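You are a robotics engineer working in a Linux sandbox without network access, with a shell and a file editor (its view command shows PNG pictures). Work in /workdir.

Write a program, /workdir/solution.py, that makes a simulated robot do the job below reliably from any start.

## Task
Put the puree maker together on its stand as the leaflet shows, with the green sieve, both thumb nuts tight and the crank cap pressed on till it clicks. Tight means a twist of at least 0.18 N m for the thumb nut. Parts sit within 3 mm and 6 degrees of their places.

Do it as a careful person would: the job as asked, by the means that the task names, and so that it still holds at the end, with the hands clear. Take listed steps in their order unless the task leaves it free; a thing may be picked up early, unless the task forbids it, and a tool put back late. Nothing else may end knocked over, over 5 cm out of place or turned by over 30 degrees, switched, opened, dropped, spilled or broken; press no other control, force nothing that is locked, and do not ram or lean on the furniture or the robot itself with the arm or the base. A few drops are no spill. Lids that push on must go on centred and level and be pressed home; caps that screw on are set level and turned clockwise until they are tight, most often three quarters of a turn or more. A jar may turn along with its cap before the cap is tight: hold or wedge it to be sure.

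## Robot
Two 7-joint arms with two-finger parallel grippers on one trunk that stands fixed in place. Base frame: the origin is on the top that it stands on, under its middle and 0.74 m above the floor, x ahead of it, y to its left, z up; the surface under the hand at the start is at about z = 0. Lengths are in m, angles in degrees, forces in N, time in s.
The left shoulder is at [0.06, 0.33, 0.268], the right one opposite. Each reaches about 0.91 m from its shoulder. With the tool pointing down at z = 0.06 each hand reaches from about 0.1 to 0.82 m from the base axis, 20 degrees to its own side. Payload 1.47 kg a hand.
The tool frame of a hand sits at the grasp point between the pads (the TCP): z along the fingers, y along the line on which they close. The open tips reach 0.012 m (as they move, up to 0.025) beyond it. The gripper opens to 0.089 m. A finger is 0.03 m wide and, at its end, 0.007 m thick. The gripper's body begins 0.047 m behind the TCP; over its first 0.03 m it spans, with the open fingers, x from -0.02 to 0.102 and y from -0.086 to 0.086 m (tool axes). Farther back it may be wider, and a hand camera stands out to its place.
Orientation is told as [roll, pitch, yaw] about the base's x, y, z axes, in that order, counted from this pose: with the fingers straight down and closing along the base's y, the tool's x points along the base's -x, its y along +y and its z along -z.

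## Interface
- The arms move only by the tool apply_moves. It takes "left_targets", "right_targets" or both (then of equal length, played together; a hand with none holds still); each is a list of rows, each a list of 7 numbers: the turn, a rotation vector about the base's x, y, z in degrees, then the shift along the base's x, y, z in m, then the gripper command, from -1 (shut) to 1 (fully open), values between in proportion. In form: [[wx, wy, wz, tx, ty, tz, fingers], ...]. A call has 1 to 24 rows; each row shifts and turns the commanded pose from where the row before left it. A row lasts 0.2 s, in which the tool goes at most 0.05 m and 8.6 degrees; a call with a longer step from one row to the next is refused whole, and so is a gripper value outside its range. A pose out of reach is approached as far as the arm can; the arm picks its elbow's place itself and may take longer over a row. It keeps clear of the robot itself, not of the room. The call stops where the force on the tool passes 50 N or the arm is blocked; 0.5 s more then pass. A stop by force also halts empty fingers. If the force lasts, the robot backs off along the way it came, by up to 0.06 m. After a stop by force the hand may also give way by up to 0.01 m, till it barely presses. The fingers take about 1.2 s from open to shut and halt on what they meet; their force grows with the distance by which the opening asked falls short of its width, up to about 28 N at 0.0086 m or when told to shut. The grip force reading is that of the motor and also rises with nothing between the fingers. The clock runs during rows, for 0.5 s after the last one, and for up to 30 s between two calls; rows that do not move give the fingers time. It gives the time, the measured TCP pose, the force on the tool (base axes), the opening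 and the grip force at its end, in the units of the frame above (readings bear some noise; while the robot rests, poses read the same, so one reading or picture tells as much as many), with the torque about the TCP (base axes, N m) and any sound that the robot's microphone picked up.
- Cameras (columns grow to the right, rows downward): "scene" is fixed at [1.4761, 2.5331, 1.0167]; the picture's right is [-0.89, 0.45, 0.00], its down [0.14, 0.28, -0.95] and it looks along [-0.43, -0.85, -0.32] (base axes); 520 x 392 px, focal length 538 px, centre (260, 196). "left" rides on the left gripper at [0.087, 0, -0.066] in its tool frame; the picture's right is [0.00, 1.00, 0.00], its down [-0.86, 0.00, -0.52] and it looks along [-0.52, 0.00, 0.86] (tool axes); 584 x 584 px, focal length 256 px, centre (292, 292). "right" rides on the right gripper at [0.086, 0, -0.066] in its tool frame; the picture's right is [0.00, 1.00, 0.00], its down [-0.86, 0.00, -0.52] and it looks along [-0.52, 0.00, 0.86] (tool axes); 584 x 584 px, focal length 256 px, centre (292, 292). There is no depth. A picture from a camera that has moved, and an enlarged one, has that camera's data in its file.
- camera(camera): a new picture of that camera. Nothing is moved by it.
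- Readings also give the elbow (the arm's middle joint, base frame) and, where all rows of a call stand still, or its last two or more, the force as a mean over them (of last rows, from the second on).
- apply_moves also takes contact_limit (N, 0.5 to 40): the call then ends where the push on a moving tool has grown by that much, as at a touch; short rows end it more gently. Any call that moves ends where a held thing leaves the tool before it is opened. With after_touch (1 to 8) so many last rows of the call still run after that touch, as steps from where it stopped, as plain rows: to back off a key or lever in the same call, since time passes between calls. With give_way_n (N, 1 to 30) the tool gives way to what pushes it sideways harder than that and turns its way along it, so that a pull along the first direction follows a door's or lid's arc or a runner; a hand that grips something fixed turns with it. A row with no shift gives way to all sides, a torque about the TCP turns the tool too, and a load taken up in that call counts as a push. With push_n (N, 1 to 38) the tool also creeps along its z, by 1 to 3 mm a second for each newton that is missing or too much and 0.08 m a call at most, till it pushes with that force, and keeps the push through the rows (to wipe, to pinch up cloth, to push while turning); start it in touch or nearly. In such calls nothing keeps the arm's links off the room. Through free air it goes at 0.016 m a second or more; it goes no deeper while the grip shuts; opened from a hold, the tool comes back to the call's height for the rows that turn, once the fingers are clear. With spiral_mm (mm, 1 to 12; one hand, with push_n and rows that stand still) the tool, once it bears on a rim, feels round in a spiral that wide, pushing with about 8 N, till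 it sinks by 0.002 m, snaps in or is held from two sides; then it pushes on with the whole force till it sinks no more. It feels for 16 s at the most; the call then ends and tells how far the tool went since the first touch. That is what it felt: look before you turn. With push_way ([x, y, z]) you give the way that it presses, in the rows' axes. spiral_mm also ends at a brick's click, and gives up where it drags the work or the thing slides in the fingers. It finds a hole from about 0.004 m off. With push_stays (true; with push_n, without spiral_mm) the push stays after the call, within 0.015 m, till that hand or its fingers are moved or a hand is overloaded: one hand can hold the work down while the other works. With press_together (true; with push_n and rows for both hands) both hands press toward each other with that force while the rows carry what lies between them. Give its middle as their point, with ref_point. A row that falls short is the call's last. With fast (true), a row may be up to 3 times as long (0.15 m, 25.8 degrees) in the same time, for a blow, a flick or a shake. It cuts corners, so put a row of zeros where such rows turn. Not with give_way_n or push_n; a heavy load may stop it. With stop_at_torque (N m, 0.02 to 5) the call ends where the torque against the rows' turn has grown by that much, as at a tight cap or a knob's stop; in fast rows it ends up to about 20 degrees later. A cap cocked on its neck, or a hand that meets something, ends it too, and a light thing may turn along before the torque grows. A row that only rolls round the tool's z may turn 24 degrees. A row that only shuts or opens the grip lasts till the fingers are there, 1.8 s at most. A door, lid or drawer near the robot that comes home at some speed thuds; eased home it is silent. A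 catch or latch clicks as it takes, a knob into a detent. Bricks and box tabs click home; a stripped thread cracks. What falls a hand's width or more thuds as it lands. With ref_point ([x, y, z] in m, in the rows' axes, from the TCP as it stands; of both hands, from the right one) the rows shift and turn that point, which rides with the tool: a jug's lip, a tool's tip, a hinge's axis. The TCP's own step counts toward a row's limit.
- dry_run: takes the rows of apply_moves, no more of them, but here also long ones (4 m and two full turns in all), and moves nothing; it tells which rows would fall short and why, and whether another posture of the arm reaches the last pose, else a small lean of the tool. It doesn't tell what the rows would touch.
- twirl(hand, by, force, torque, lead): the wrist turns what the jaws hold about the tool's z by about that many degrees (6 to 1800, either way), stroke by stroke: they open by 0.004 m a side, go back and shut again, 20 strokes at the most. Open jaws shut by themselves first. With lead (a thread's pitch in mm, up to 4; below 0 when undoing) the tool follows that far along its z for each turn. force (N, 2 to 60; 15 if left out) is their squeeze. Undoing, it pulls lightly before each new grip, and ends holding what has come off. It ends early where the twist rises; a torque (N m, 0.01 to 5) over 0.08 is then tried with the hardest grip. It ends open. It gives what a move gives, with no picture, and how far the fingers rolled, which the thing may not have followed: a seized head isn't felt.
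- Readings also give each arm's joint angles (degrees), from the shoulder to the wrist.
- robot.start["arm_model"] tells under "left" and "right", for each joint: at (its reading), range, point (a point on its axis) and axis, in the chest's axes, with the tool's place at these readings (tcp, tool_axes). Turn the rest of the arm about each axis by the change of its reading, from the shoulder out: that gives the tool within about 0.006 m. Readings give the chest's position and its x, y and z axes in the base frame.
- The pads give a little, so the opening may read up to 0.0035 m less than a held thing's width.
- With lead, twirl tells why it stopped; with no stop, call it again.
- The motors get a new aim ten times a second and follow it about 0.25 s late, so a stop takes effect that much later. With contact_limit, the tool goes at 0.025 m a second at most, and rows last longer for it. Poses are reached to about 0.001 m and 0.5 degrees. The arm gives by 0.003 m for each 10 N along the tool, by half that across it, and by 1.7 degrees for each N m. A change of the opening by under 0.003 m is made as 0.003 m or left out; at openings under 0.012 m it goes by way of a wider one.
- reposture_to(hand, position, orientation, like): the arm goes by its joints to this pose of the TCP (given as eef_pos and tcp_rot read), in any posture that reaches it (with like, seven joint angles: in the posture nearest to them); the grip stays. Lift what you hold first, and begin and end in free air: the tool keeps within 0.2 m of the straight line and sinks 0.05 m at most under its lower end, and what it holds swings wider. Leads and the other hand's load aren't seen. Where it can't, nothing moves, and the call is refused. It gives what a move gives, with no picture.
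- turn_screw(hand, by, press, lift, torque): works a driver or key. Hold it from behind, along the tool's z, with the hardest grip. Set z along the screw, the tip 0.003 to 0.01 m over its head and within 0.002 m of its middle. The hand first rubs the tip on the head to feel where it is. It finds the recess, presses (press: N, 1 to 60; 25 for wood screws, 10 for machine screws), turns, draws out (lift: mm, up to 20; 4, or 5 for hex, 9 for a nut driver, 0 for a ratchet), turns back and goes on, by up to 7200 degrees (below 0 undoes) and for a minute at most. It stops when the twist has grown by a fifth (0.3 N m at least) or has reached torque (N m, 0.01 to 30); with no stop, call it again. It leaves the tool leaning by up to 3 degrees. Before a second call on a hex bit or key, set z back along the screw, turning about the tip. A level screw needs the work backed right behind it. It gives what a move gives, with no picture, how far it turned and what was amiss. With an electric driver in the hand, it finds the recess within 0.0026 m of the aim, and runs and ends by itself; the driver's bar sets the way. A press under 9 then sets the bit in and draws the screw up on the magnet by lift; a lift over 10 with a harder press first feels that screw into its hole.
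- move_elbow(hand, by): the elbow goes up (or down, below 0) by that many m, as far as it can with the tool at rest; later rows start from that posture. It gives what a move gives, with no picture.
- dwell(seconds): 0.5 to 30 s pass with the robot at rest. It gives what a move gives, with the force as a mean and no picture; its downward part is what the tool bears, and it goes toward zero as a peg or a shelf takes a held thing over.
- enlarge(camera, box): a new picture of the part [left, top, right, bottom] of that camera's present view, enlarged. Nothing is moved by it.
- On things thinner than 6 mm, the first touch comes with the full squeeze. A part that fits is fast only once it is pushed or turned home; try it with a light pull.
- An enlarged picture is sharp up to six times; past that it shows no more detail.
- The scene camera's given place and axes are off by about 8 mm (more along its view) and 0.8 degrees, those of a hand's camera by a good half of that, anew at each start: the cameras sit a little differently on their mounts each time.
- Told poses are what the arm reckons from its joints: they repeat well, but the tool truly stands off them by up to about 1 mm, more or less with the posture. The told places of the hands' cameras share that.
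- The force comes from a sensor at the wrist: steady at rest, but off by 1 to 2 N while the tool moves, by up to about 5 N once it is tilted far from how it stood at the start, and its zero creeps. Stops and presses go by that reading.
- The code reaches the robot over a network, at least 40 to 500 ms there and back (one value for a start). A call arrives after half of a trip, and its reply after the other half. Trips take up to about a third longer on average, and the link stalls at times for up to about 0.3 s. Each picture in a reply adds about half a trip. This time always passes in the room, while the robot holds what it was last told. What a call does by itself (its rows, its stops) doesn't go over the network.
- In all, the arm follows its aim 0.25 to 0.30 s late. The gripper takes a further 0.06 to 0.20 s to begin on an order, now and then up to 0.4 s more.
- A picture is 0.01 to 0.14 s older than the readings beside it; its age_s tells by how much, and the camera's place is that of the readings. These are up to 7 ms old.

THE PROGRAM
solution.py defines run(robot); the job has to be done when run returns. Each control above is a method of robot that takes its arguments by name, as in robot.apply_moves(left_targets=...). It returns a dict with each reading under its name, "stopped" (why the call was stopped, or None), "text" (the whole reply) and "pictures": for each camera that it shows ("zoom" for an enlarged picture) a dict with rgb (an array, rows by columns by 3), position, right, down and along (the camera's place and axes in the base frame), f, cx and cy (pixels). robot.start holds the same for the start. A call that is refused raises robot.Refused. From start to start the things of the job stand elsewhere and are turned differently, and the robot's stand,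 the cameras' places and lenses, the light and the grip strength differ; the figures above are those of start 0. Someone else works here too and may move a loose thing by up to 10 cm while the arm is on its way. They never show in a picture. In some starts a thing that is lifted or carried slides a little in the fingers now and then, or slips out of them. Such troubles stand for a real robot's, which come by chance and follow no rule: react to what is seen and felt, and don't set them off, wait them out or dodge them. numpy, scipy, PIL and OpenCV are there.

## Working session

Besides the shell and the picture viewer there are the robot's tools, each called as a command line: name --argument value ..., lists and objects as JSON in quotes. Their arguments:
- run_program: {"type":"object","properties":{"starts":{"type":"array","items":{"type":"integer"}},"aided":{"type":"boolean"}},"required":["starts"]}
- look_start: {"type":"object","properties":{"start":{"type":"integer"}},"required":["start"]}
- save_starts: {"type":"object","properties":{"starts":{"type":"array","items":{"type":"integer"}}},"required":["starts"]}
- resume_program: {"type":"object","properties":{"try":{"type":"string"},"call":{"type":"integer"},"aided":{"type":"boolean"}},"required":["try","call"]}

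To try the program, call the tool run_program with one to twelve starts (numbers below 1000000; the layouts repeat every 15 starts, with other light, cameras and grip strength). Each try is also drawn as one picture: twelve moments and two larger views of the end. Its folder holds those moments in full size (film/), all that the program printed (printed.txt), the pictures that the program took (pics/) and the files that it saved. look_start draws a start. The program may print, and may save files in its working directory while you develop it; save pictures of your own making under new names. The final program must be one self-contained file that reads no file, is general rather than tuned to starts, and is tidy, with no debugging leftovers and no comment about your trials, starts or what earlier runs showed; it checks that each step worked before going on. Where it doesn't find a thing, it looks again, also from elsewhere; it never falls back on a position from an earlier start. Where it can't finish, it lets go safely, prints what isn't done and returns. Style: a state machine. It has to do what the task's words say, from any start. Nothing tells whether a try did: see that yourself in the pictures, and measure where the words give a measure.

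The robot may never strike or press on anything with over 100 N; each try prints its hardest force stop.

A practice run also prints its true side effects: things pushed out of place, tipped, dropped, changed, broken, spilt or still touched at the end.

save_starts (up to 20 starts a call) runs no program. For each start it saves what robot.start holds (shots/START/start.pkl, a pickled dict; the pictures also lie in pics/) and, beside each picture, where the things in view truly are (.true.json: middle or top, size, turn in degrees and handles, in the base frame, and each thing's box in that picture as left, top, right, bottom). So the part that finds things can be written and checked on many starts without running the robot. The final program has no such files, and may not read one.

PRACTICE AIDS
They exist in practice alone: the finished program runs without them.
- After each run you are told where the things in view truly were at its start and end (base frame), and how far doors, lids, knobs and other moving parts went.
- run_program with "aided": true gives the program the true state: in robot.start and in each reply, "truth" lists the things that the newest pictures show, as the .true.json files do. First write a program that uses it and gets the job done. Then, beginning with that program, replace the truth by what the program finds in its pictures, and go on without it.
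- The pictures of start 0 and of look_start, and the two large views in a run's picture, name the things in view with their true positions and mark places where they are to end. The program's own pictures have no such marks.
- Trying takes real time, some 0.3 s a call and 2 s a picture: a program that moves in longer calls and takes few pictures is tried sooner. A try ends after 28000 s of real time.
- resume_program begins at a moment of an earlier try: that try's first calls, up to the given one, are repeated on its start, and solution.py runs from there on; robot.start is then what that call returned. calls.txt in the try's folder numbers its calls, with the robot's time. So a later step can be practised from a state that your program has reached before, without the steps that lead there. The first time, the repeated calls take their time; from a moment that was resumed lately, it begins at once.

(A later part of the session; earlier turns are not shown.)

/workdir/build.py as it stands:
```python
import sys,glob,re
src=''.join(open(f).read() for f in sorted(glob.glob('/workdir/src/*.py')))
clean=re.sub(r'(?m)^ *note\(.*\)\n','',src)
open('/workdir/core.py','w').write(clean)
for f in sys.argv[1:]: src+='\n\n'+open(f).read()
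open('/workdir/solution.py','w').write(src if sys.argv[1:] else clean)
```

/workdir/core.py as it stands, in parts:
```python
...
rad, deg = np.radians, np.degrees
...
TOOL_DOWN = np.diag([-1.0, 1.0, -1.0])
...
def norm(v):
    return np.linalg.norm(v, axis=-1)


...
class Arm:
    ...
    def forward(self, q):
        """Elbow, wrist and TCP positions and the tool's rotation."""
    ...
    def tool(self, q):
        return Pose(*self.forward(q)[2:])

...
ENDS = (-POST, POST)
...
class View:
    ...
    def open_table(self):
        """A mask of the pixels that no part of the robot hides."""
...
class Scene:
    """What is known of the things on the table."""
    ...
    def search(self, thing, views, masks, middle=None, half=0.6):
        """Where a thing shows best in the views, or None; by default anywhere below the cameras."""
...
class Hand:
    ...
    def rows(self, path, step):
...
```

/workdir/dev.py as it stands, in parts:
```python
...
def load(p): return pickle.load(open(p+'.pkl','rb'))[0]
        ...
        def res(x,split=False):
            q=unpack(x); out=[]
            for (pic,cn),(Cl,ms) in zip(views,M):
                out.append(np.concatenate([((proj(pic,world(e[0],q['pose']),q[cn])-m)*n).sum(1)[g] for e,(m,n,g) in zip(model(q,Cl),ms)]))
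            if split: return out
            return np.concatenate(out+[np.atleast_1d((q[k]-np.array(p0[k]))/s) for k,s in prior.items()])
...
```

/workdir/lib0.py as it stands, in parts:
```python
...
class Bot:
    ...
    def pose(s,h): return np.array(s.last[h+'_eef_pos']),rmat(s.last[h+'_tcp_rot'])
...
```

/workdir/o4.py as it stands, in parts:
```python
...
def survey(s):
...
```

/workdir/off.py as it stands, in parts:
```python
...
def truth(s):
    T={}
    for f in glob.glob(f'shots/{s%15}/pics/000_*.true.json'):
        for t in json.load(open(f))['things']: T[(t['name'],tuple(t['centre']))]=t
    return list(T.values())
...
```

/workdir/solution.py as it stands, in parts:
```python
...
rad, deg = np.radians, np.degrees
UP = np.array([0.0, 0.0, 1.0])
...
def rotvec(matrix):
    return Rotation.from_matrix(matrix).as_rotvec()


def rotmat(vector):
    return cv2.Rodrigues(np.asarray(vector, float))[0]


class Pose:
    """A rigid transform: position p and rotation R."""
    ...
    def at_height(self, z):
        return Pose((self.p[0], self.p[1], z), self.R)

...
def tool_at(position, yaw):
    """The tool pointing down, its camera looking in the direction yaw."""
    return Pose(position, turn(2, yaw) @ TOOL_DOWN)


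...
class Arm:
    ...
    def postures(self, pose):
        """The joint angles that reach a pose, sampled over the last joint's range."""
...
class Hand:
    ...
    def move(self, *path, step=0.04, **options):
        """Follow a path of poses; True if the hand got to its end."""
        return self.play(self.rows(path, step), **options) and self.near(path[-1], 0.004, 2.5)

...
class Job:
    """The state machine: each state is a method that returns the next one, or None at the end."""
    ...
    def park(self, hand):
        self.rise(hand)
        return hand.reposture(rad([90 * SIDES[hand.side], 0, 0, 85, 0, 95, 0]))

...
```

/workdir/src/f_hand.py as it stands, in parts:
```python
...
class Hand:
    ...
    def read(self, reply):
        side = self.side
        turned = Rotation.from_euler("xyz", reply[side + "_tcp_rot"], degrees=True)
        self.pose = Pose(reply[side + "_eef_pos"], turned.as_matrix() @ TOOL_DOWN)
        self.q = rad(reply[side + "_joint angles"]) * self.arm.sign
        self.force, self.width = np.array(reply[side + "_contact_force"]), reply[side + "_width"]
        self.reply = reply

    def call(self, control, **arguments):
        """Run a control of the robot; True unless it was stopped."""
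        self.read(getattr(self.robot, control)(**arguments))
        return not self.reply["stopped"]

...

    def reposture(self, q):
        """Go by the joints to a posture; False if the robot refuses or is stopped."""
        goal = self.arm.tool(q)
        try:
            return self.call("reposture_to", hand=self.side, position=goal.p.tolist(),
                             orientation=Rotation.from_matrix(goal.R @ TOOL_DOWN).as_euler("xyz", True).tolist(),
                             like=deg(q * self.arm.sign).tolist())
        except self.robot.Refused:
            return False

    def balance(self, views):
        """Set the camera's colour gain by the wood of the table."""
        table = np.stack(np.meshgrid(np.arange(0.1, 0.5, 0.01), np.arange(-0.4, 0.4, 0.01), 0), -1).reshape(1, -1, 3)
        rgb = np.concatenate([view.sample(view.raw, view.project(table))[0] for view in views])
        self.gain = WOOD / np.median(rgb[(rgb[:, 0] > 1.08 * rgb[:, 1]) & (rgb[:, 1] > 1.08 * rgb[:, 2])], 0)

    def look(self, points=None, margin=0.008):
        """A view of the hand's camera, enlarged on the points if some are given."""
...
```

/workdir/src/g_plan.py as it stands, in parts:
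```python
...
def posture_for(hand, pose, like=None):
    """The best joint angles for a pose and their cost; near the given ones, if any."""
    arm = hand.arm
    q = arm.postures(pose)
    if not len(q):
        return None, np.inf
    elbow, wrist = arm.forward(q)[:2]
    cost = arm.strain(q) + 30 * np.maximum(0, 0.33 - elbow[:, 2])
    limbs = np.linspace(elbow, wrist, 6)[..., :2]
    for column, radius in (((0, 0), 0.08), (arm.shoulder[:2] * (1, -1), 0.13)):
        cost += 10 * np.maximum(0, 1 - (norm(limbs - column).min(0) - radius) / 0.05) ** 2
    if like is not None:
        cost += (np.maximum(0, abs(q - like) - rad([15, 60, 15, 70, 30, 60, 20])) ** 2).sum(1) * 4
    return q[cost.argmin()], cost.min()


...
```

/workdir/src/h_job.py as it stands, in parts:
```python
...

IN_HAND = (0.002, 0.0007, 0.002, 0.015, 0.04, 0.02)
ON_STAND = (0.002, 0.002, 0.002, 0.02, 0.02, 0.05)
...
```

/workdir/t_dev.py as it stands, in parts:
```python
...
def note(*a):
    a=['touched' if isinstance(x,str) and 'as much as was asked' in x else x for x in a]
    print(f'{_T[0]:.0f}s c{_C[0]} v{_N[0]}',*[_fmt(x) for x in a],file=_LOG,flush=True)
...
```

```bash
cd /workdir; python3 - <<'E'
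s=open('src/f_hand.py').read()
i=s.index('    def reposture(self'); j=s.index('    def balance(')
s=s[:i]+'''    def reposture(self, q):
        """Go by the joints to a posture, in legs that keep the tool near a straight line; False if that fails."""
        track = self.arm.forward(np.linspace(self.q, q, 25))[2]
        legs = int(np.ceil(np.sqrt(norm(track - np.linspace(track[0], track[-1], 25)).max() / 0.1)))
        note("  reposture", self.side, legs, track[:, 2].min())
        for via in np.linspace(self.q, q, legs + 1)[1:]:
            goal = self.arm.tool(via)
            try:
                if not self.call("reposture_to", hand=self.side, position=goal.p.tolist(),
                                 orientation=Rotation.from_matrix(goal.R @ TOOL_DOWN).as_euler("xyz", True).tolist(),
                                 like=deg(via * self.arm.sign).tolist()):
                    return False
            except self.robot.Refused:
                return False
        return True

'''+s[j:]
s=s.replace('''        note("  reposture", self.side, legs, track[:, 2].min())
''','''        note("  reposture", self.side, legs, track[:, 2].min()) if track[:, 2].min() < 0.33 else None
''')
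open('src/f_hand.py','w').write(s)
s=open('src/h_job.py').read()
s=s.replace("IN_HAND = (0.002, 0.0007, 0.002, 0.015, 0.04, 0.02)","IN_HAND = (0.0007, 0.0005, 0.0004, 0.006, 0.012, 0.008)")
open('src/h_job.py','w').write(s)
s=open('build.py').read()
s=s.replace(r"^ *note\(.*\)\n",r"^ *note\(.*\n")
open('build.py','w').write(s)
E
python3 build.py t_dev.py && python3 -c "import solution, core"
```

```text
(no output)
```

run_program --starts '[11,0,1,2]' --aided true

```text
start 11: the program ran to its end; ended at 304 s after 217 calls; force stops 0; side effects: fm nut1 is still touched; picture: runs/009_start11/film.png
truly, at the start (base frame, m): puree bowl middle [0.434, 0.118, 0.026], turned -147.0 degrees; puree hopper middle [0.546, 0.264, 0.025], turned -131.0 degrees; fine sieve middle [0.345, 0.397, 0.009], turned 51.0 degrees; puree paddle middle [0.331, 0.02, 0.044], turned 34.0 degrees; bridge bar middle [0.024, 0.139, 0.008], turned -22.0 degrees; puree crank middle [0.138, 0.062, 0.02], turned -151.0 degrees; thumb nut middle [0.199, -0.158, 0.009], turned 94.0 degrees; thumb nut middle [0.19, 0.287, 0.009], turned -158.0 degrees; crank cap middle [0.115, -0.083, 0.01], turned -94.0 degrees; leaflet middle [0.609, 0.007, 0.133], turned -127.0 degrees; coarse sieve middle [0.661, 0.421, 0.009], turned -135.0 degrees
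truly, at the end (base frame, m): puree bowl middle [0.308, 0.196, 0.038], turned -132.0 degrees; puree hopper middle [0.306, 0.196, 0.094], turned -135.0 degrees; fine sieve middle [0.307, 0.196, 0.08], turned 6.0 degrees; puree paddle middle [0.308, 0.192, 0.118], turned -17.0 degrees; bridge bar middle [0.308, 0.194, 0.126], turned -135.0 degrees; puree crank middle [0.138, 0.062, 0.02], turned -151.0 degrees; thumb nut middle [0.199, -0.158, 0.009], turned 94.0 degrees; thumb nut middle [0.52, 0.518, 0.571], turned -74.0 degrees; crank cap middle [0.115, -0.083, 0.01], turned -94.0 degrees
lost
Not done: first thumb nut, second thumb nut, crank, crank cap

start 0: the program ran to its end; ended at 208 s after 142 calls; force stops 0; side effects: none; picture: runs/009_start0/film.png
truly, at the start (base frame, m): puree bowl middle [0.314, 0.38, 0.026], turned -173.0 degrees; puree hopper middle [0.495, 0.289, 0.025], turned -141.0 degrees; fine sieve middle [0.417, 0.519, 0.009], turned -38.0 degrees; puree paddle middle [0.209, 0.256, 0.044], turned 144.0 degrees; bridge bar middle [0.276, -0.131, 0.008], turned -47.0 degrees; puree crank middle [0.057, 0.093, 0.02], turned 144.0 degrees; thumb nut middle [0.299, 0.061, 0.009], turned -39.0 degrees; thumb nut middle [0.175, 0.153, 0.009], turned -40.0 degrees; crank cap middle [0.135, 0.118, 0.01], turned 51.0 degrees; leaflet middle [0.555, -0.036, 0.133], turned -141.0 degrees
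truly, at the end (base frame, m): puree bowl middle [0.308, 0.195, 0.038], turned 157.0 degrees; puree hopper middle [0.308, 0.194, 0.093], turned -135.0 degrees; fine sieve middle [0.308, 0.194, 0.08], turned -97.0 degrees; puree paddle middle [0.209, 0.256, 0.044], turned 144.0 degrees; bridge bar middle [0.276, -0.131, 0.008], turned -47.0 degrees; puree crank middle [0.057, 0.093, 0.02], turned 144.0 degrees; thumb nut middle [0.299, 0.061, 0.009], turned -39.0 degrees; thumb nut middle [0.175, 0.153, 0.009], turned -40.0 degrees; crank cap middle [0.135, 0.118, 0.01], turned 51.0 degrees
no plan
Not done: paddle, bridge bar, first thumb nut, second thumb nut, crank, crank cap

start 1: the program ran to its end; ended at 716 s after 301 calls; force stops 0; side effects: none; picture: runs/009_start1/film.png
truly, at the start (base frame, m): puree bowl middle [0.104, -0.128, 0.026], turned 87.0 degrees; puree hopper middle [0.287, -0.029, 0.025], turned -115.0 degrees; fine sieve middle [0.223, -0.292, 0.009], turned 65.0 degrees; puree paddle middle [0.456, -0.222, 0.044], turned -158.0 degrees; bridge bar middle [0.459, -0.451, 0.008], turned -79.0 degrees; puree crank middle [0.539, -0.302, 0.02], turned -128.0 degrees; thumb nut middle [0.633, -0.351, 0.009], turned 162.0 degrees; thumb nut middle [0.445, -0.075, 0.009], turned -76.0 degrees; crank cap middle [0.395, -0.135, 0.01], turned 54.0 degrees; leaflet middle [0.503, 0.08, 0.133], turned -45.0 degrees
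truly, at the end (base frame, m): puree hopper middle [0.3, -0.187, 0.093], turned -45.0 degrees; fine sieve middle [0.3, -0.188, 0.08], turned -69.0 degrees; puree paddle middle [0.299, -0.186, 0.118], turned -162.0 degrees; bridge bar middle [0.3, -0.188, 0.126], turned -45.0 degrees; puree crank middle [0.295, -0.214, 0.156], turned -103.0 degrees; thumb nut middle [0.24, -0.127, 0.134], turned 16.0 degrees; thumb nut middle [0.394, -0.372, 0.009], turned -118.0 degrees; crank cap middle [0.301, -0.188, 0.16], turned 61.0 degrees
The puree maker is assembled.

start 2: the program ran to its end; ended at 843 s after 323 calls; force stops 0; side effects: none; picture: runs/009_start2/film.png
truly, at the start (base frame, m): puree bowl middle [0.336, 0.438, 0.026], turned -8.0 degrees; puree hopper middle [0.526, 0.31, 0.025], turned -124.0 degrees; fine sieve middle [0.473, 0.505, 0.009], turned -8.0 degrees; puree paddle middle [0.266, 0.02, 0.044], turned 32.0 degrees; bridge bar middle [0.093, 0.021, 0.008], turned -44.0 degrees; puree crank middle [0.159, 0.17, 0.02], turned -155.0 degrees; thumb nut middle [0.282, -0.165, 0.009], turned 80.0 degrees; thumb nut middle [0.353, 0.049, 0.009], turned 89.0 degrees; crank cap middle [0.398, 0.098, 0.01], turned 150.0 degrees; leaflet middle [0.628, 0.006, 0.133], turned -139.0 degrees; coarse sieve middle [0.661, 0.421, 0.009], turned -135.0 degrees
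truly, at the end (base frame, m): puree bowl middle [0.309, 0.195, 0.038], turned -69.0 degrees; puree hopper middle [0.307, 0.195, 0.093], turned 45.0 degrees; fine sieve middle [0.308, 0.195, 0.08], turned -53.0 degrees; puree paddle middle [0.308, 0.193, 0.118], turned -14.0 degrees; bridge bar middle [0.308, 0.195, 0.126], turned 45.0 degrees; puree crank middle [0.169, 0.264, 0.02], turned -168.0 degrees; thumb nut middle [0.247, 0.134, 0.134], turned 85.0 degrees; thumb nut middle [0.368, 0.255, 0.134], turned -57.0 degrees; crank cap middle [0.398, 0.098, 0.01], turned 150.0 degrees
no luck
Not done: crank, crank cap
```

```bash
cd /workdir; cat > lg.sh <<'E'
#!/bin/bash
# lg.sh run [from-pattern]
f=$(ls -d runs/$1* | tail -1)/log.txt
sed -n "/${2:-cal right}/,\$p" $f | sed 's/stopped in row [0-9]* (\w* hand)://; s/; the commanded pose is now the measured one//; s/(1 is at the shoulder)//; s/it sank and bears again, or is held from two sides/sank/; s/ tool went since the first touch//' | awk '/\* dry/{n++; if(n>2) next} !/\* dry/{n=0} {print}' | cut -c1-${3:-210}
E
chmod +x lg.sh; ./lg.sh 009_start11 "FIRST THUMB"; echo; ./lg.sh 009_start0 "GREEN"; echo; ./lg.sh 009_start1/ "BRIDGE"; echo; ./lg.sh 009_start2 "CRANK"
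```

```text
287s c195 v43 FIRST THUMB NUT left cost 7.0  [-63.0 -10.0 36.0 167.0 -164.0 -22.0 140.0] [-23.0 -25.0 9.0 154.0 5.0 51.0 140.0] ()
290s c198 v44   hover [-0.29 -0.67] 13.0 0.82
298s c203 v45   held 0.0268 1.00 [0.04 -0.05 0.44] [-0.06 0.06 -0.00] 0 0.00
298s c204 v45    * dry left hand would fall short: row 7, 8, 9, 10, 11, 12, 13, 14 (row 7: joint 6, 7 at its end ; short by 0.005 m and 3.0 degrees; another post
298s c205 v45    * dry left hand would fall short: row 10, 11, 12, 13, 14 (row 10: joint 6, 7 at its end ; short by 0.006 m and 10.0 degrees; another posture of 
301s c213 v45 REFUSED reposture_to it found no way there; nothing moved
303s c215 v45 REFUSED reposture_to it found no way there; nothing moved
303s c215 v45   carried False None [5.0 -4.0 5.0 -39.0 -114.0 -82.0 -56.0]
303s c217 v46 REFUSED reposture_to it found no way there; nothing moved
303s c217 v46 end

127s c87 v25 GREEN SIEVE left cost 1.6  [19.0 10.0 8.0 143.0 -3.0 27.0 15.0] [-30.0 -25.0 2.0 164.0 1.00 41.0 15.0] ()
129s c90 v26   hover [-1.4 -0.05] 0.0000 0.82
136s c95 v27   held 0.0128 1.00 [-0.29 -0.20 0.63] [0.06 0.01 -0.00] 0 0.00
143s c98 v27   carried True 0.18 [13.0 -5.0 -14.0 -2.0 -9.0 7.0 7.0]
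143s c99 v28   held 0.0128 1.00 [-0.19 -0.14 -0.09] [0.06 -0.04 0.00] 0 0.00
146s c101 v28   touch [0.39 -0.15 -0.14] [0.10 0.00 1.1]
149s c105 v29   check [0.68 0.16 -0.08] [0.20 0.10 -0.0000] 0.81
160s c111 v29 REFUSED reposture_to it found no way there; nothing moved
168s c116 v29 REFUSED reposture_to it found no way there; nothing moved
173s c119 v30 PADDLE right cost 3.6  [76.0 37.0 -1.00 94.0 1.00 49.0 -100.0] [64.0 26.0 0.00 97.0 -0.00 56.0 -70.0] ()
173s c120 v30    * dry right hand would fall short: row 1, 2 (row 1: the arm would meet the other arm; short by 0.209 m and 1.0 degrees; no clear posture reaches the last pose from he
187s c128 v31 PADDLE left cost 7.8  [24.0 -14.0 -42.0 160.0 162.0 -31.0 50.0] [-30.0 -30.0 2.0 161.0 1.00 49.0 0.00] ()
187s c129 v31    * dry left hand would fall short: row 2 (row 2: the arm would meet the robot's body; short by 0.02 m and 0.0 degrees; no clear posture reaches the last pose from here
198s c134 v32 PADDLE left cost 7.4  [-78.0 -14.0 43.0 160.0 -162.0 -31.0 0.00] [-30.0 -30.0 2.0 161.0 1.00 49.0 0.00] ()
198s c135 v32    * dry left hand would fall short: row 1, 2 (row 1: the arm would meet the robot's body; short by 0.048 m and 0.0 degrees; no clear posture reaches the last pose from 
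201s c138 v33 PADDLE left cost 11.4  [-77.0 -14.0 42.0 160.0 -162.0 -31.0 -45.0] [-30.0 -30.0 2.0 161.0 1.00 49.0 -45.0] ()
201s c139 v33    * dry left hand would fall short: row 2 (row 2: the arm would meet the robot's body; short by 0.065 m and 0.0 degrees; another posture of the arm reaches the last pos
208s c142 v33 end


703s c235 v57 CRANK right cost 5.8 aside [58.0 23.0 23.0 123.0 -15.0 37.0 20.0] [61.0 -3.0 -1.00 157.0 -0.00 26.0 15.0] ()
703s c236 v57    * dry right hand would fall short: row 1, 2 (row 1: the arm would meet the other arm; short by 0.182 m and 3.0 degrees; another posture of the arm reaches the last po
710s c239 v58 CRANK right cost 5.6 aside [66.0 22.0 16.0 122.0 -10.0 37.0 -85.0] [61.0 -3.0 -1.00 157.0 -0.00 26.0 -90.0] ()
712s c242 v59   hover [-1.1 0.50] 0.23 0.82
719s c245 v59   missed 0.0200
728s c251 v60 CRANK right cost 5.6 aside [61.0 23.0 20.0 122.0 -13.0 37.0 -85.0] [61.0 -3.0 -1.00 157.0 -0.00 26.0 -90.0] ()
730s c254 v61   hover [-0.63 0.85] 1.0 0.82
738s c257 v61   missed 0.0200
746s c263 v62 CRANK right cost 5.5 aside [64.0 23.0 18.0 122.0 -11.0 37.0 -85.0] [61.0 -3.0 -1.00 157.0 -0.00 26.0 -90.0] ()
749s c266 v63   hover [-0.88 0.61] 0.87 0.81
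756s c269 v63   missed 0.0200
764s c275 v64 CRANK right cost 5.6 aside [66.0 23.0 15.0 122.0 -10.0 37.0 -85.0] [61.0 -3.0 -1.00 157.0 -0.00 26.0 -90.0] ()
767s c278 v65   hover [-0.92 0.36] 0.82 0.84
774s c281 v65   missed 0.0200
783s c287 v66 CRANK right cost 5.6 aside [59.0 24.0 23.0 121.0 -15.0 38.0 -95.0] [61.0 -3.0 -1.00 157.0 -0.00 26.0 -105.0] ()
785s c290 v67   hover [-1.0 -0.04] 0.97 0.82
793s c293 v67   missed 0.0200
803s c299 v68 CRANK right cost 5.5 aside [62.0 24.0 20.0 121.0 -13.0 37.0 -65.0] [61.0 -3.0 -1.00 157.0 -0.00 26.0 -75.0] ()
806s c302 v69   hover [-0.78 0.92] 0.95 0.85
813s c305 v69   missed 0.0200
821s c311 v70 CRANK right cost 5.6 aside [65.0 24.0 17.0 121.0 -11.0 37.0 -95.0] [61.0 -3.0 -1.00 157.0 -0.00 26.0 -105.0] ()
824s c314 v71   hover [-1.2 0.31] 0.30 0.78
831s c317 v71   missed 0.00
843s c323 v71 endsed: can't read runs/009_start1/v/log.txt: No such file or directory
```

```bash
cd /workdir; sed -i 's|f=$(ls -d runs/$1\* \| tail -1)/log.txt|f=runs/${1/_/_start}/log.txt|' lg.sh; ./lg.sh 009_1 "BRIDGE"; echo; ./lg.sh 009_2 "BOWL" | grep -v "held\|hover\|carried" | head -40
```

```text
260s c160 v37 BRIDGE BAR right cost 0.42  [-13.0 11.0 -0.00 143.0 0.00 26.0 65.0] [34.0 -35.0 3.0 162.0 2.0 52.0 80.0] ()
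263s c163 v38   hover [-0.21 0.77] 0.06 0.93
271s c168 v39   held 0.0160 0.82 [0.17 2.9 -0.05] [-0.11 -0.13 -0.19] 0 0.00
276s c170 v39   carried True 0.19 [-19.0 -8.0 17.0 -7.0 12.0 13.0 -11.0]
276s c171 v40   held 0.0160 0.66 [-0.48 -0.21 0.31] [0.05 -0.61 -0.00] 0.0100 0.28
281s c173 v40   touch [0.54 0.40 0.72] [0.30 -0.10 -0.90]
284s c177 v41   check [0.48 0.50 0.70] [-0.07 -0.33 0.04] 0.62
292s c181 v42 FIRST THUMB NUT right cost 0.51  [0.00 34.0 -3.0 104.0 2.0 42.0 -140.0] [47.0 -36.0 1.00 162.0 1.00 55.0 -140.0] ()
295s c184 v43   hover [0.51 0.29] -3.9 0.82
303s c189 v44   held 0.0268 0.97 [-1.8 -0.84 -0.35] [0.05 -0.50 -0.11] 0 0.00
312s c192 v44   carried True 0.18 [-12.0 -4.0 11.0 -4.0 8.0 8.0 -7.0]
312s c193 v45   held 0.0268 0.91 [1.7 0.93 0.45] [-0.09 -0.09 0.17] 0 0.00
314s c195 v45   touch [-0.11 -0.30 18.4] [0.40 0.80 -0.30]
379s c197 v46    * twirl  {'fingers rolled': 1210.0, 'strokes': 7}
379s c197 v46   twirl [2.0 1.2 18.6] 137.4 0.0412 [-0.10 0.20 0.20]
441s c198 v46    * twirl  {'fingers rolled': 940.0, 'strokes': 6}
441s c198 v46   twirl [1.7 1.3 15.6] 175.1 0.0412 [0.30 -0.40 0.30]
502s c199 v46    * twirl  {'fingers rolled': 900.0, 'strokes': 6}
502s c199 v46   twirl [1.2 1.4 11.1] 175.4 0.0412 [0.40 0.40 0.10]
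548s c200 v46    * twirl the twist at the wrist rose to the torque asked for {'fingers rolled': 391.0, 'strokes': 5}
548s c200 v46   twirl [1.7 1.3 8.7] 1.7 0.0412 [0.00 0.50 0.20]
552s c204 v47   check [0.43 -0.09 1.0] [-0.25 -0.70 -12.9] 0.96
566s c211 v48 SECOND THUMB NUT left cost 0.26  [-44.0 33.0 -3.0 107.0 3.0 40.0 65.0] [-63.0 40.0 0.00 72.0 -0.00 68.0 65.0] ()
568s c214 v49   hover [0.29 0.11] 3.3 0.96
577s c219 v50   held 0.0268 1.00 [-0.31 0.10 0.38] [-0.01 0.20 -0.12] 0 0.00
582s c221 v50   carried True 0.18 [11.0 0.00 -17.0 -4.0 12.0 6.0 -6.0]
582s c222 v51   held 0.0268 1.00 [-0.92 -0.04 -0.88] [0.13 -0.87 -0.12] 0 0.00
584s c224 v51   touch [-0.28 -0.21 17.2] [0.60 -0.10 -0.30]
605s c226 v52    * twirl the grip shut on nothing {'heard': 'thud', 'fingers rolled': 110.0, 'strokes': 2}
605s c226 v52   twirl [-0.28 -0.41 14.3] -7.6 0.00 [0.90 -0.40 -0.70]
609s c230 v53   check [-0.63 0.69 -1.6] [-0.27 0.17 -0.09] 0.27
626s c238 v54 CRANK right cost 0.44  [3.0 24.0 3.0 122.0 -2.0 34.0 135.0] [30.0 -35.0 1.00 159.0 1.00 56.0 135.0] ()
628s c241 v55   hover [0.20 1.3] 0.14 0.86
636s c246 v56   held 0.0248 0.81 [-1.3 1.2 0.24] [-0.03 -0.54 -0.56] 0 0.00
641s c248 v56   carried True 0.19 [-32.0 -8.0 28.0 -6.0 20.0 12.0 -18.0]
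641s c249 v57   held 0.0248 0.86 [-0.22 0.69 0.45] [0.07 0.07 -0.10] 0 0.00
645s c251 v57   touch [0.08 0.87 -0.91] [-0.30 -0.20 0.90]
648s c255 v58   check [-0.71 0.36 -0.08] [-0.48 4.0 0.37] 0.80
656s c259 v59 CRANK CAP right cost 6.4 aside [30.0 15.0 -0.00 133.0 0.00 45.0 0.00] [75.0 14.0 0.00 134.0 -0.00 45.0 0.00] ()
658s c262 v60   hover [-0.23 -0.38] 0.00 1.00
666s c267 v61   held 0.0228 0.00 None None 0.0100 0.28
670s c269 v61   carried True 0.03 [-24.0 -2.0 24.0 -1.00 -6.0 4.0 5.0]
670s c270 v62   held 0.0228 0.90 [-1.9 -0.48 0.33] [0.12 -8.1 -0.01] 0 -0.14
674s c272 v62   touch [0.84 0.81 -0.46] [0.20 0.10 0.10]
677s c276 v63   check [1.1 1.5 0.52] [0.11 0.02 0.0000] 1.00
684s c280 v64 CRANK CAP right cost 0.35  [74.0 7.0 1.00 147.0 -0.00 25.0 105.0] [30.0 -37.0 1.00 157.0 1.00 59.0 105.0] ()
687s c283 v65   hover [-0.75 0.74] 0.00 1.00
695s c288 v66   held 0.0228 0.00 None None 0.0100 0.28
700s c290 v66   carried True 0.19 [18.0 -4.0 -16.0 -3.0 -12.0 6.0 10.0]
700s c291 v67   held 0.0228 0.00 None None 0.0100 0.28
703s c293 v67   touch [0.29 0.38 9.3] [0.20 0.10 0.00]
705s c294 v67    * apply_moves  {'heard': 'snap'}
705s c294 v67   press [1.9 2.0 -9.1] [-7.9 -2.1 27.3]
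709s c298 v68   check [0.52 -1.8 1.4] [-0.20 -0.20 0.0000] 0.60
716s c301 v68 end

81s c45 v15 BOWL left cost 0.27  [3.0 1.00 20.0 146.0 -2.0 42.0 -95.0] [-45.0 -3.0 16.0 148.0 2.0 44.0 -90.0] ()
102s c58 v18   touch [-0.17 -0.35 5.3] [-0.60 0.00 -0.40]
107s c59 v18    * apply_moves  sank {'the left': [-0.0036, -0.0003, -0.0061]}
107s c59 v18   spiral [-3.2 -0.95 -1.4] [-0.80 -0.40 1.1]
109s c60 v18   touch [1.7 -0.80 -0.88] [-0.70 -0.40 0.20]
112s c64 v19   check [0.97 1.1 -0.48] [0.36 -0.04 0.0000] 1.00
118s c68 v20 HOPPER left cost 2.8  [92.0 29.0 -74.0 151.0 1.00 11.0 -20.0] [-45.0 6.0 5.0 128.0 9.0 74.0 105.0] ()
143s c82 v23   touch [-0.63 -0.25 -0.82] [-0.60 -0.30 -0.80]
146s c86 v24   check [-0.37 -0.51 0.28] [-0.25 0.00 0.16] 0.81
152s c90 v25 GREEN SIEVE left cost 2.6  [31.0 17.0 -7.0 133.0 4.0 30.0 140.0] [-32.0 -25.0 3.0 164.0 2.0 41.0 135.0] ()
174s c104 v28   touch [0.39 -0.14 0.05] [-0.40 -0.50 0.60]
178s c108 v29   check [0.83 -0.16 -0.20] [0.34 -0.07 -0.0000] 0.98
194s c115 v30 PADDLE right cost 0.43  [50.0 6.0 9.0 141.0 -2.0 33.0 -75.0] [63.0 27.0 2.0 97.0 -1.00 56.0 -25.0] ()
215s c128 v33   touch [0.24 1.0 0.44] [0.20 -0.20 0.60]
218s c132 v34   check [0.53 -0.29 -0.02] [-0.09 -0.01 -0.42] 0.45
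238s c140 v35 BRIDGE BAR left cost 5.1 aside [-69.0 4.0 -9.0 153.0 1.00 23.0 -35.0] [-60.0 7.0 -8.0 149.0 2.0 25.0 -25.0] ()
259s c153 v38   touch [-0.12 0.15 -0.18] [-0.20 -0.60 -0.30]
263s c157 v39   check [-0.78 0.10 -0.24] [-0.01 -0.21 0.38] 0.81
268s c161 v40 BRIDGE BAR left cost 0.40  [-76.0 -5.0 1.00 164.0 0.00 21.0 -30.0] [-35.0 -34.0 1.00 162.0 0.00 52.0 -80.0] ()
289s c174 v43   touch [0.69 0.08 1.0] [-1.1 -1.00 0.90]
293s c178 v44   check [-0.51 -0.27 0.94] [-0.05 -0.27 0.01] 0.69
300s c182 v45 FIRST THUMB NUT left cost 0.27  [-39.0 11.0 -5.0 142.0 2.0 27.0 45.0] [-17.0 -24.0 3.0 154.0 2.0 51.0 45.0] ()
319s c195 v48   touch [0.15 -0.54 16.8] [-1.6 -0.10 -0.50]
384s c197 v49    * twirl  {'fingers rolled': 1060.0, 'strokes': 7}
384s c197 v49   twirl [-0.55 0.36 12.8] 175.5 0.0440 [-0.20 -0.40 -0.40]
446s c198 v49    * twirl  {'fingers rolled': 900.0, 'strokes': 6}
446s c198 v49   twirl [-0.75 -0.34 9.6] 175.5 0.0440 [-0.10 -0.40 -0.20]
492s c199 v49    * twirl the twist at the wrist rose to the torque asked for {'fingers rolled': 370.0, 'strokes': 5}
492s c199 v49   twirl [-0.95 0.06 8.3] 52.5 0.0431 [-0.30 -0.50 -0.20]
496s c203 v50   check [-0.24 0.26 0.92] [-1.1 0.22 3.4] 0.87
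510s c210 v51 SECOND THUMB NUT right cost 0.40  [41.0 -10.0 -5.0 168.0 -2.0 22.0 25.0] [68.0 11.0 -0.00 116.0 0.00 53.0 30.0] ()
530s c223 v54   touch [0.01 -0.06 8.4] [0.70 0.00 1.1]
594s c225 v55    * twirl  {'fingers rolled': 1020.0, 'strokes': 7}
594s c225 v55   twirl [-1.7 -1.6 5.4] 154.3 0.0411 [0.10 0.20 0.20]
656s c226 v55    * twirl  {'fingers rolled': 900.0, 'strokes': 6}
656s c226 v55   twirl [-1.9 -1.9 1.8] 155.7 0.0411 [0.20 0.10 0.60]
692s c227 v55    * twirl the twist at the wrist rose to the torque asked for {'fingers rolled': 270.0, 'strokes': 4}
692s c227 v55   twirl [-1.9 -1.6 0.87] 10.9 0.0411 [0.40 0.30 0.50]
697s c231 v56   check [1.1 1.8 2.7] [-0.35 0.14 0.39] 0.37
703s c235 v57 CRANK right cost 5.8 aside [58.0 23.0 23.0 123.0 -15.0 37.0 20.0] [61.0 -3.0 -1.00 157.0 -0.00 26.0 15.0] ()
```

View /workdir/runs/009_start0/film.png

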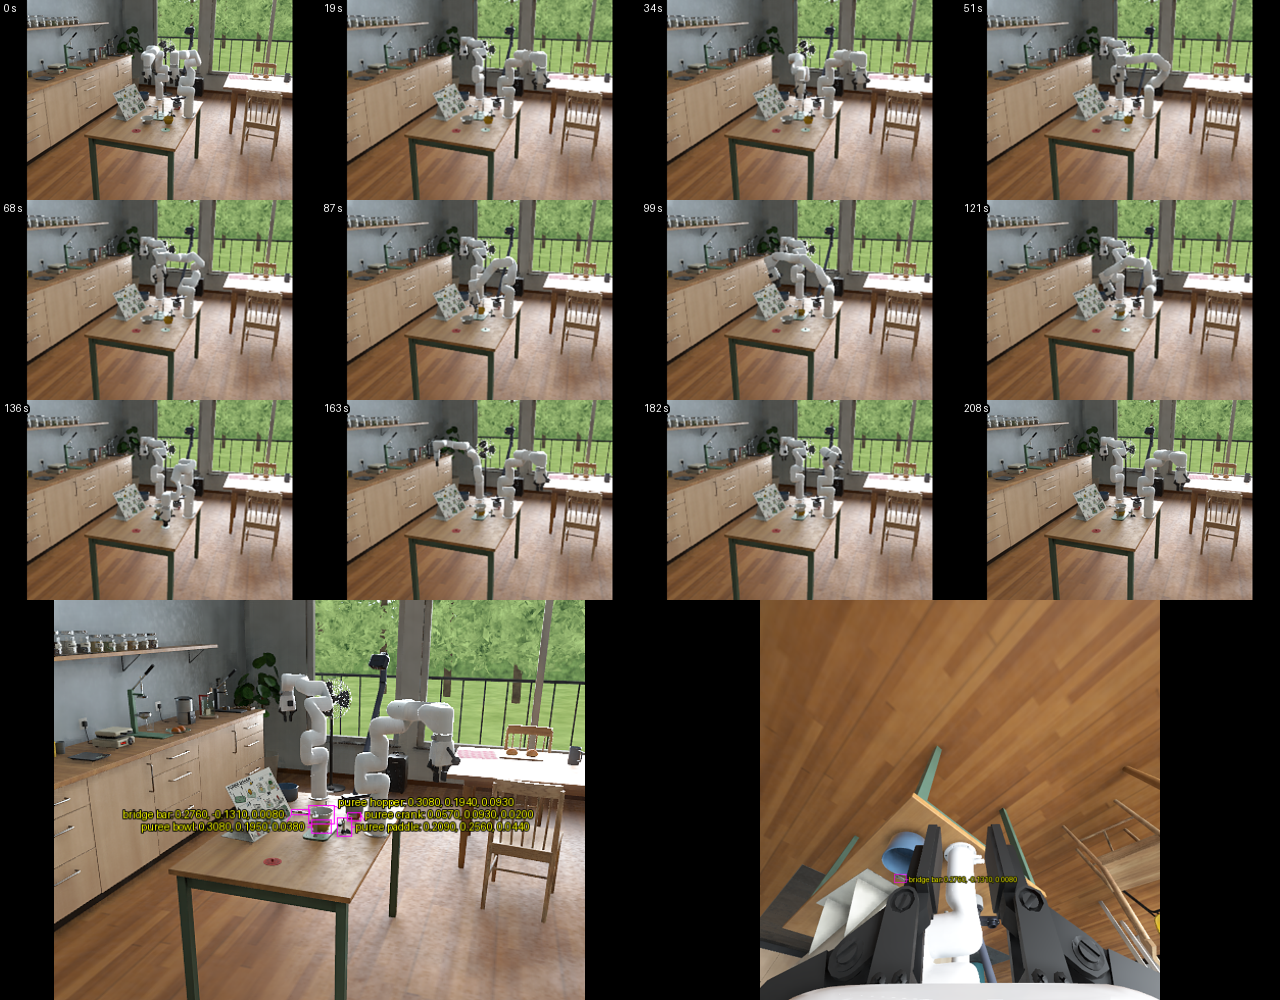

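```bash
cd /workdir
python3 - <<'E'
from off import *
for s in range(15):
    out=[]
    for t in truth(s):
        c=np.array(t['centre'][:2])
        for k,sg in (('L',1),('R',-1)):
            d=c-(0.06,.33*sg)
            if norm(d)<.245: out.append(f"{t['name'].split()[-1]} {k} {norm(d):.3f}@{deg(np.arctan2(d[1]*sg,d[0])):.0f}")
        if norm(c)<.16: out.append(f"{t['name'].split()[-1]} M {norm(c):.3f}@{deg(np.arctan2(c[1],c[0])):.0f}")
    print(s,'; '.join(sorted(set(out))))
E
cat > t_probe.py <<'E'
import re,pickle
def run(robot):
    j=Job(robot); L,R=j.hands; res=[]
    def probe(h,centre,th,yaw,lean,tag,z=0.03):
        out=np.array([np.cos(th),np.sin(th),0]); c=np.r_[centre,z]
        Rm=rotmat(lean*np.cross(UP,out))@tool_at((0,0,0),th+yaw).R
        a=Pose(c+0.3*out,Rm); b=Pose(c+0.04*out,Rm)
        q,cost=posture_for(h,a.at_height(.3))
        if q is None: return
        if not h.reposture(q): res.append((tag,th,yaw,lean,None,'refused')); return
        path=[a,b]; rows=[[*deg(rotvec(y.R@x.R.T)).tolist(),*(y.p-x.p).tolist(),-0.1] for x,y in zip((h.pose,*path),path)]
        try: t=robot.dry_run(**{h.side+'_targets':rows})['text']
        except robot.Refused as e: t=str(e)
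        res.append((tag,th,yaw,lean,h.q,t))
    for h in j.hands: h.grip=-0.1; h.move(h.pose.at_height(.42))
    for pq in (90,30,140):
        j.park(R); L.reposture(rad([pq,0,0,85,0,95,0]))
        for th in (-110,-70,-30):
            for lean in (0,20):
                for yaw in (0,90,180):
                    probe(R,(0.06,0.33),rad(th),rad(yaw),rad(lean),('other',pq))
    j.park(R)
    for th in (0,):
        for lean in (0,12,20,28,36):
            for yaw in (0,45,90,180,270):
                probe(L,(0.06,0.33),rad(th),rad(yaw),rad(lean),('own',0))
    for th in (-30,10,50,90):
        for lean in (0,20):
            for yaw in (0,90,180):
                probe(L,(0,0),rad(th),rad(yaw),rad(lean),('mast',0))
    pickle.dump(res,open('res.pkl','wb'))
E
python3 - <<'E'
s=open('/workdir/src/g_plan.py').read()
s=s.replace("""    q = arm.postures(pose)
""","""    q = arm.postures(pose)
    q = q[abs(q[:, 4]) < rad(100)]
""")
open('/workdir/src/g_plan.py','w').write(s)
E
python3 build.py; cat t_probe.py >> solution.py
```

```text
0 cap L 0.225@-71; crank L 0.237@-91; crank M 0.109@58; nut L 0.211@-57; paddle L 0.166@-26
1 bowl R 0.207@-78; sieve R 0.167@-13
2 bar M 0.095@13; crank L 0.188@-58
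3 bar L 0.162@-93; bowl L 0.159@31; cap M 0.139@12
4 nut R 0.122@-16; sieve R 0.170@-77
5 crank L 0.193@-79
6 nut R 0.166@-35; sieve M 0.141@-88; sieve R 0.197@-107
7 bowl R 0.142@-107; nut R 0.194@-19; paddle R 0.185@27; sieve M 0.116@25
8 bar R 0.125@-92; bowl L 0.125@-107; crank R 0.227@-37; hopper L 0.214@-22; nut R 0.245@-69; sieve L 0.163@67
9 bowl L 0.213@7; cap R 0.140@-66; crank L 0.155@-41; nut L 0.220@-66
10 bar R 0.183@-54; bowl L 0.232@18
11 bar L 0.194@-101; bar M 0.141@80; cap M 0.142@-36; crank M 0.151@24; nut L 0.137@-18; nut R 0.221@-51
12 bowl R 0.153@-44; sieve M 0.143@-50; sieve R 0.222@-82
13 bar R 0.243@-61; bowl L 0.166@-79; nut M 0.116@-48; nut R 0.244@-86; sieve L 0.170@26
14 bar M 0.119@-12; nut L 0.205@-7; paddle R 0.213@-55
```

run_program --starts '[13]' --aided true

```text
start 13: the program ran to its end; ended at 377 s after 211 calls; force stops 0; side effects: none; picture: runs/010_start13/film.png
truly, at the start (base frame, m): puree bowl middle [0.093, 0.167, 0.026], turned 174.0 degrees; puree hopper middle [0.353, 0.301, 0.025], turned -87.0 degrees; fine sieve middle [0.213, 0.404, 0.009], turned 91.0 degrees; puree paddle middle [0.312, -0.139, 0.044], turned 149.0 degrees; bridge bar middle [0.179, -0.118, 0.008], turned 80.0 degrees; puree crank middle [0.396, 0.124, 0.02], turned -33.0 degrees; thumb nut middle [0.077, -0.087, 0.009], turned -70.0 degrees; thumb nut middle [0.46, -0.139, 0.009], turned -78.0 degrees; crank cap middle [0.394, -0.303, 0.01], turned 91.0 degrees; leaflet middle [0.572, 0.185, 0.133], turned -89.0 degrees; coarse sieve middle [0.32, 0.515, 0.009], turned -90.0 degrees
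truly, at the end (base frame, m): puree bowl middle [0.093, 0.167, 0.026], turned 174.0 degrees; puree hopper middle [0.353, 0.301, 0.025], turned -87.0 degrees; fine sieve middle [0.213, 0.404, 0.009], turned 91.0 degrees; puree paddle middle [0.312, -0.139, 0.044], turned 149.0 degrees; bridge bar middle [0.179, -0.118, 0.008], turned 80.0 degrees; puree crank middle [0.396, 0.124, 0.02], turned -33.0 degrees; thumb nut middle [0.077, -0.087, 0.009], turned -70.0 degrees; thumb nut middle [0.46, -0.139, 0.009], turned -78.0 degrees; crank cap middle [0.394, -0.303, 0.01], turned 91.0 degrees; coarse sieve middle [0.32, 0.515, 0.009], turned -90.0 degrees
```

```bash
cd /workdir; cat > tmp/pr.py <<'E'
import sys; sys.path.insert(0,'/workdir')
from off import *
import re
res=pickle.load(open(f'runs/{sys.argv[1]}/res.pkl','rb')); rows={}
for tag,th,yaw,lean,q,t in res:
    m=re.search(r'\(row (\d): (.*?); short by ([\d.]+) m',t)
    s=t[:8] if not m else f"{float(m[3])+(.04 if m[1]=='2' else 0):.3f}{'' if m[1]=='2' else '!'}"+m[2].replace("the arm would meet the ",'').replace("robot's ",'').replace(' at its end (1 is at the shoulder)','').replace('joint ','j').replace('other arm','O').replace('body','B')[:12]
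    rows.setdefault((tag,round(deg(th)),round(deg(lean))),[]).append(f'{round(deg(yaw))}:{s}')
for k,v in rows.items(): print(k,'  '.join(v))
print(res[3][-1]); print(res[-20][-1])
E
python3 tmp/pr.py 010_start13
```

```text
(('other', 90), -110, 0) 0:refused  90:refused  180:refused
(('other', 90), -110, 20) 0:refused  90:refused  180:refused
(('other', 90), -70, 0) 0:0.171B  90:0.143B  180:0.119O
(('other', 90), -70, 20) 0:0.136B  90:0.117B  180:0.089B
(('other', 90), -30, 0) 0:0.178B  90:0.169O  180:0.170O
(('other', 90), -30, 20) 0:0.142B  90:0.128B  180:0.096B
(('other', 30), -110, 0) 0:refused  90:refused  180:refused
(('other', 30), -110, 20) 0:refused  90:refused  180:refused
(('other', 30), -70, 0) 0:0.170O  90:0.163O  180:0.165O
(('other', 30), -70, 20) 0:0.135B  90:0.116B  180:0.087B
(('other', 30), -30, 0) 0:0.178O  90:0.173O  180:0.171O
(('other', 30), -30, 20) 0:0.142B  90:0.128B  180:0.098O
(('other', 140), -110, 0) 0:refused  90:refused  180:refused
(('other', 140), -110, 20) 0:refused  90:refused  180:refused
(('other', 140), -70, 0) 0:0.170B  90:0.143B  180:0.117B
(('other', 140), -70, 20) 0:0.135B  90:0.117B  180:0.087B
(('other', 140), -30, 0) 0:0.178B  90:0.154O  180:0.150O
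(('other', 140), -30, 20) 0:0.142B  90:0.128B  180:0.096B
(('own', 0), 0, 0) 0:0.188B  45:0.181j4  90:0.181j4  180:0.181j4  270:0.181j4
(('own', 0), 0, 12) 0:0.162B  45:0.127j4  90:0.154j4  180:0.127j4  270:0.154j4
(('own', 0), 0, 20) 0:0.181B  45:0.120j4  90:0.129B  180:0.112j4  270:0.131B
(('own', 0), 0, 28) 0:0.147B  45:0.116B  90:0.121B  180:0.097B  270:0.121B
(('own', 0), 0, 36) 0:0.116B  45:0.119B  90:0.121B  180:0.098B  270:0.123B
(('mast', 0), -30, 0) 0:0.129B  90:0.104B  180:0.073B
(('mast', 0), -30, 20) 0:0.082B  90:0.091B  180:0.067B
(('mast', 0), 10, 0) 0:0.125B  90:0.104B  180:0.072B
(('mast', 0), 10, 20) 0:0.082B  90:0.091B  180:0.067B
(('mast', 0), 50, 0) 0:0.023!j2, 4  90:0.023!j2, 4  180:0.023!j2, 4
(('mast', 0), 50, 20) 0:0.266B  90:0.267B  180:0.268B
(('mast', 0), 90, 0) 0:refused  90:refused  180:refused
(('mast', 0), 90, 20) 0:refused  90:refused  180:refused
refused
left hand would fall short: row 2 (row 2: the arm would meet the robot's body; short by 0.051 m and 0.0 degrees; no clear posture reaches the last pose from here)
```

```bash
cd /workdir
python3 - <<'E'
from o4 import *
for s in range(12):
    vs=survey(s); sc=Scene([a.shoulder[:2] for a in ARMS.values()]); p=sc.search(sc.stand,vs,[v.open_table() for v in vs])
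    print(s,p.p[:2].round(3),round(deg(p.yaw)),[ (round(norm(p((x,0,0))[:2]-(.06,.33)),3),round(norm(p((x,0,0))[:2]-(.06,-.33)),3)) for x in ENDS])
E
python3 rv.py 009_start2 -69 -70 -71 56 50 -55 -54 -53; python3 - <<'E'
import pickle
d=pickle.load(open('/workdir/runs/009_start2/v/056.pkl','rb'))
for t in d['truth'] if isinstance(d['truth'],list) else [d['truth']]: print(str(t)[:330])
E
```

```text
0 [0.311 0.205] 45 [(np.float64(0.266), np.float64(0.512)), (np.float64(0.317), np.float64(0.672))]
1 [ 0.293 -0.187] 135 [(np.float64(0.647), np.float64(0.305)), (np.float64(0.489), np.float64(0.267))]
2 [0.307 0.195] 45 [(np.float64(0.271), np.float64(0.501)), (np.float64(0.316), np.float64(0.661))]
3 [0.223 0.213] 90 [(np.float64(0.26), np.float64(0.486)), (np.float64(0.166), np.float64(0.649))]
4 [ 0.302 -0.19 ] 135 [(np.float64(0.654), np.float64(0.312)), (np.float64(0.494), np.float64(0.271))]
5 [0.313 0.189] 46 [(np.float64(0.28), np.float64(0.497)), (np.float64(0.323), np.float64(0.659))]
6 [ 0.303 -0.181] 135 [(np.float64(0.647), np.float64(0.316)), (np.float64(0.487), np.float64(0.277))]
7 [ 0.297 -0.19 ] 135 [(np.float64(0.651), np.float64(0.308)), (np.float64(0.492), np.float64(0.267))]
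8 [0.177 0.107] 90 [(np.float64(0.329), np.float64(0.371)), (np.float64(0.181), np.float64(0.535))]
9 [0.308 0.206] 44 [(np.float64(0.262), np.float64(0.512)), (np.float64(0.316), np.float64(0.671))]
10 [0.305 0.21 ] 44 [(np.float64(0.257), np.float64(0.515)), (np.float64(0.312), np.float64(0.673))]
11 [0.3   0.202] 45 [(np.float64(0.26), np.float64(0.505)), (np.float64(0.308), np.float64(0.663))]
{'name': 'puree bowl', 'centre': [0.309, 0.195, 0.038], 'size': [0.1, 0.098, 0.052], 'yaw': -69.0, 'tilt': 0, 'foot_top_z': [0.012, 0.064]}
{'name': 'puree hopper', 'centre': [0.307, 0.195, 0.093], 'size': [0.196, 0.128, 0.05], 'yaw': 45.0, 'tilt': 0, 'foot_top_z': [0.068, 0.118]}
{'name': 'fine sieve', 'centre': [0.308, 0.195, 0.08], 'size': [0.082, 0.082, 0.018], 'yaw': -53.0, 'tilt': 0, 'foot_top_z': [0.071, 0.089]}
{'name': 'puree paddle', 'centre': [0.308, 0.193, 0.118], 'size': [0.075, 0.072, 0.088], 'yaw': -14.0, 'tilt': 0, 'foot_top_z': [0.074, 0.162]}
{'name': 'bridge bar', 'centre': [0.308, 0.195, 0.126], 'size': [0.194, 0.025, 0.016], 'yaw': 45.0, 'tilt': 0, 'foot_top_z': [0.118, 0.134]}
{'name': 'puree crank', 'centre': [0.159, 0.17, 0.02], 'size': [0.073, 0.025, 0.04], 'yaw': -155.0, 'tilt': 0, 'foot_top_z': [0.0, 0.04]}
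{'name': 'thumb nut', 'centre': [0.247, 0.134, 0.134], 'size': [0.029, 0.029, 0.017], 'yaw': 85.0, 'tilt': 0, 'foot_top_z': [0.126, 0.143]}
{'name': 'thumb nut', 'centre': [0.368, 0.255, 0.134], 'size': [0.029, 0.029, 0.017], 'yaw': -57.0, 'tilt': 0, 'foot_top_z': [0.126, 0.143]}
{'name': 'crank cap', 'centre': [0.398, 0.098, 0.01], 'size': [0.023, 0.023, 0.019], 'yaw': 150.0, 'tilt': 0, 'foot_top_z': [0.0, 0.019]}
{'name': 'leaflet', 'centre': [0.628, 0.006, 0.133], 'size': [0.42, 0.193, 0.265], 'yaw': -139.0, 'tilt': 0, 'foot_top_z': [0.0, 0.265]}
```

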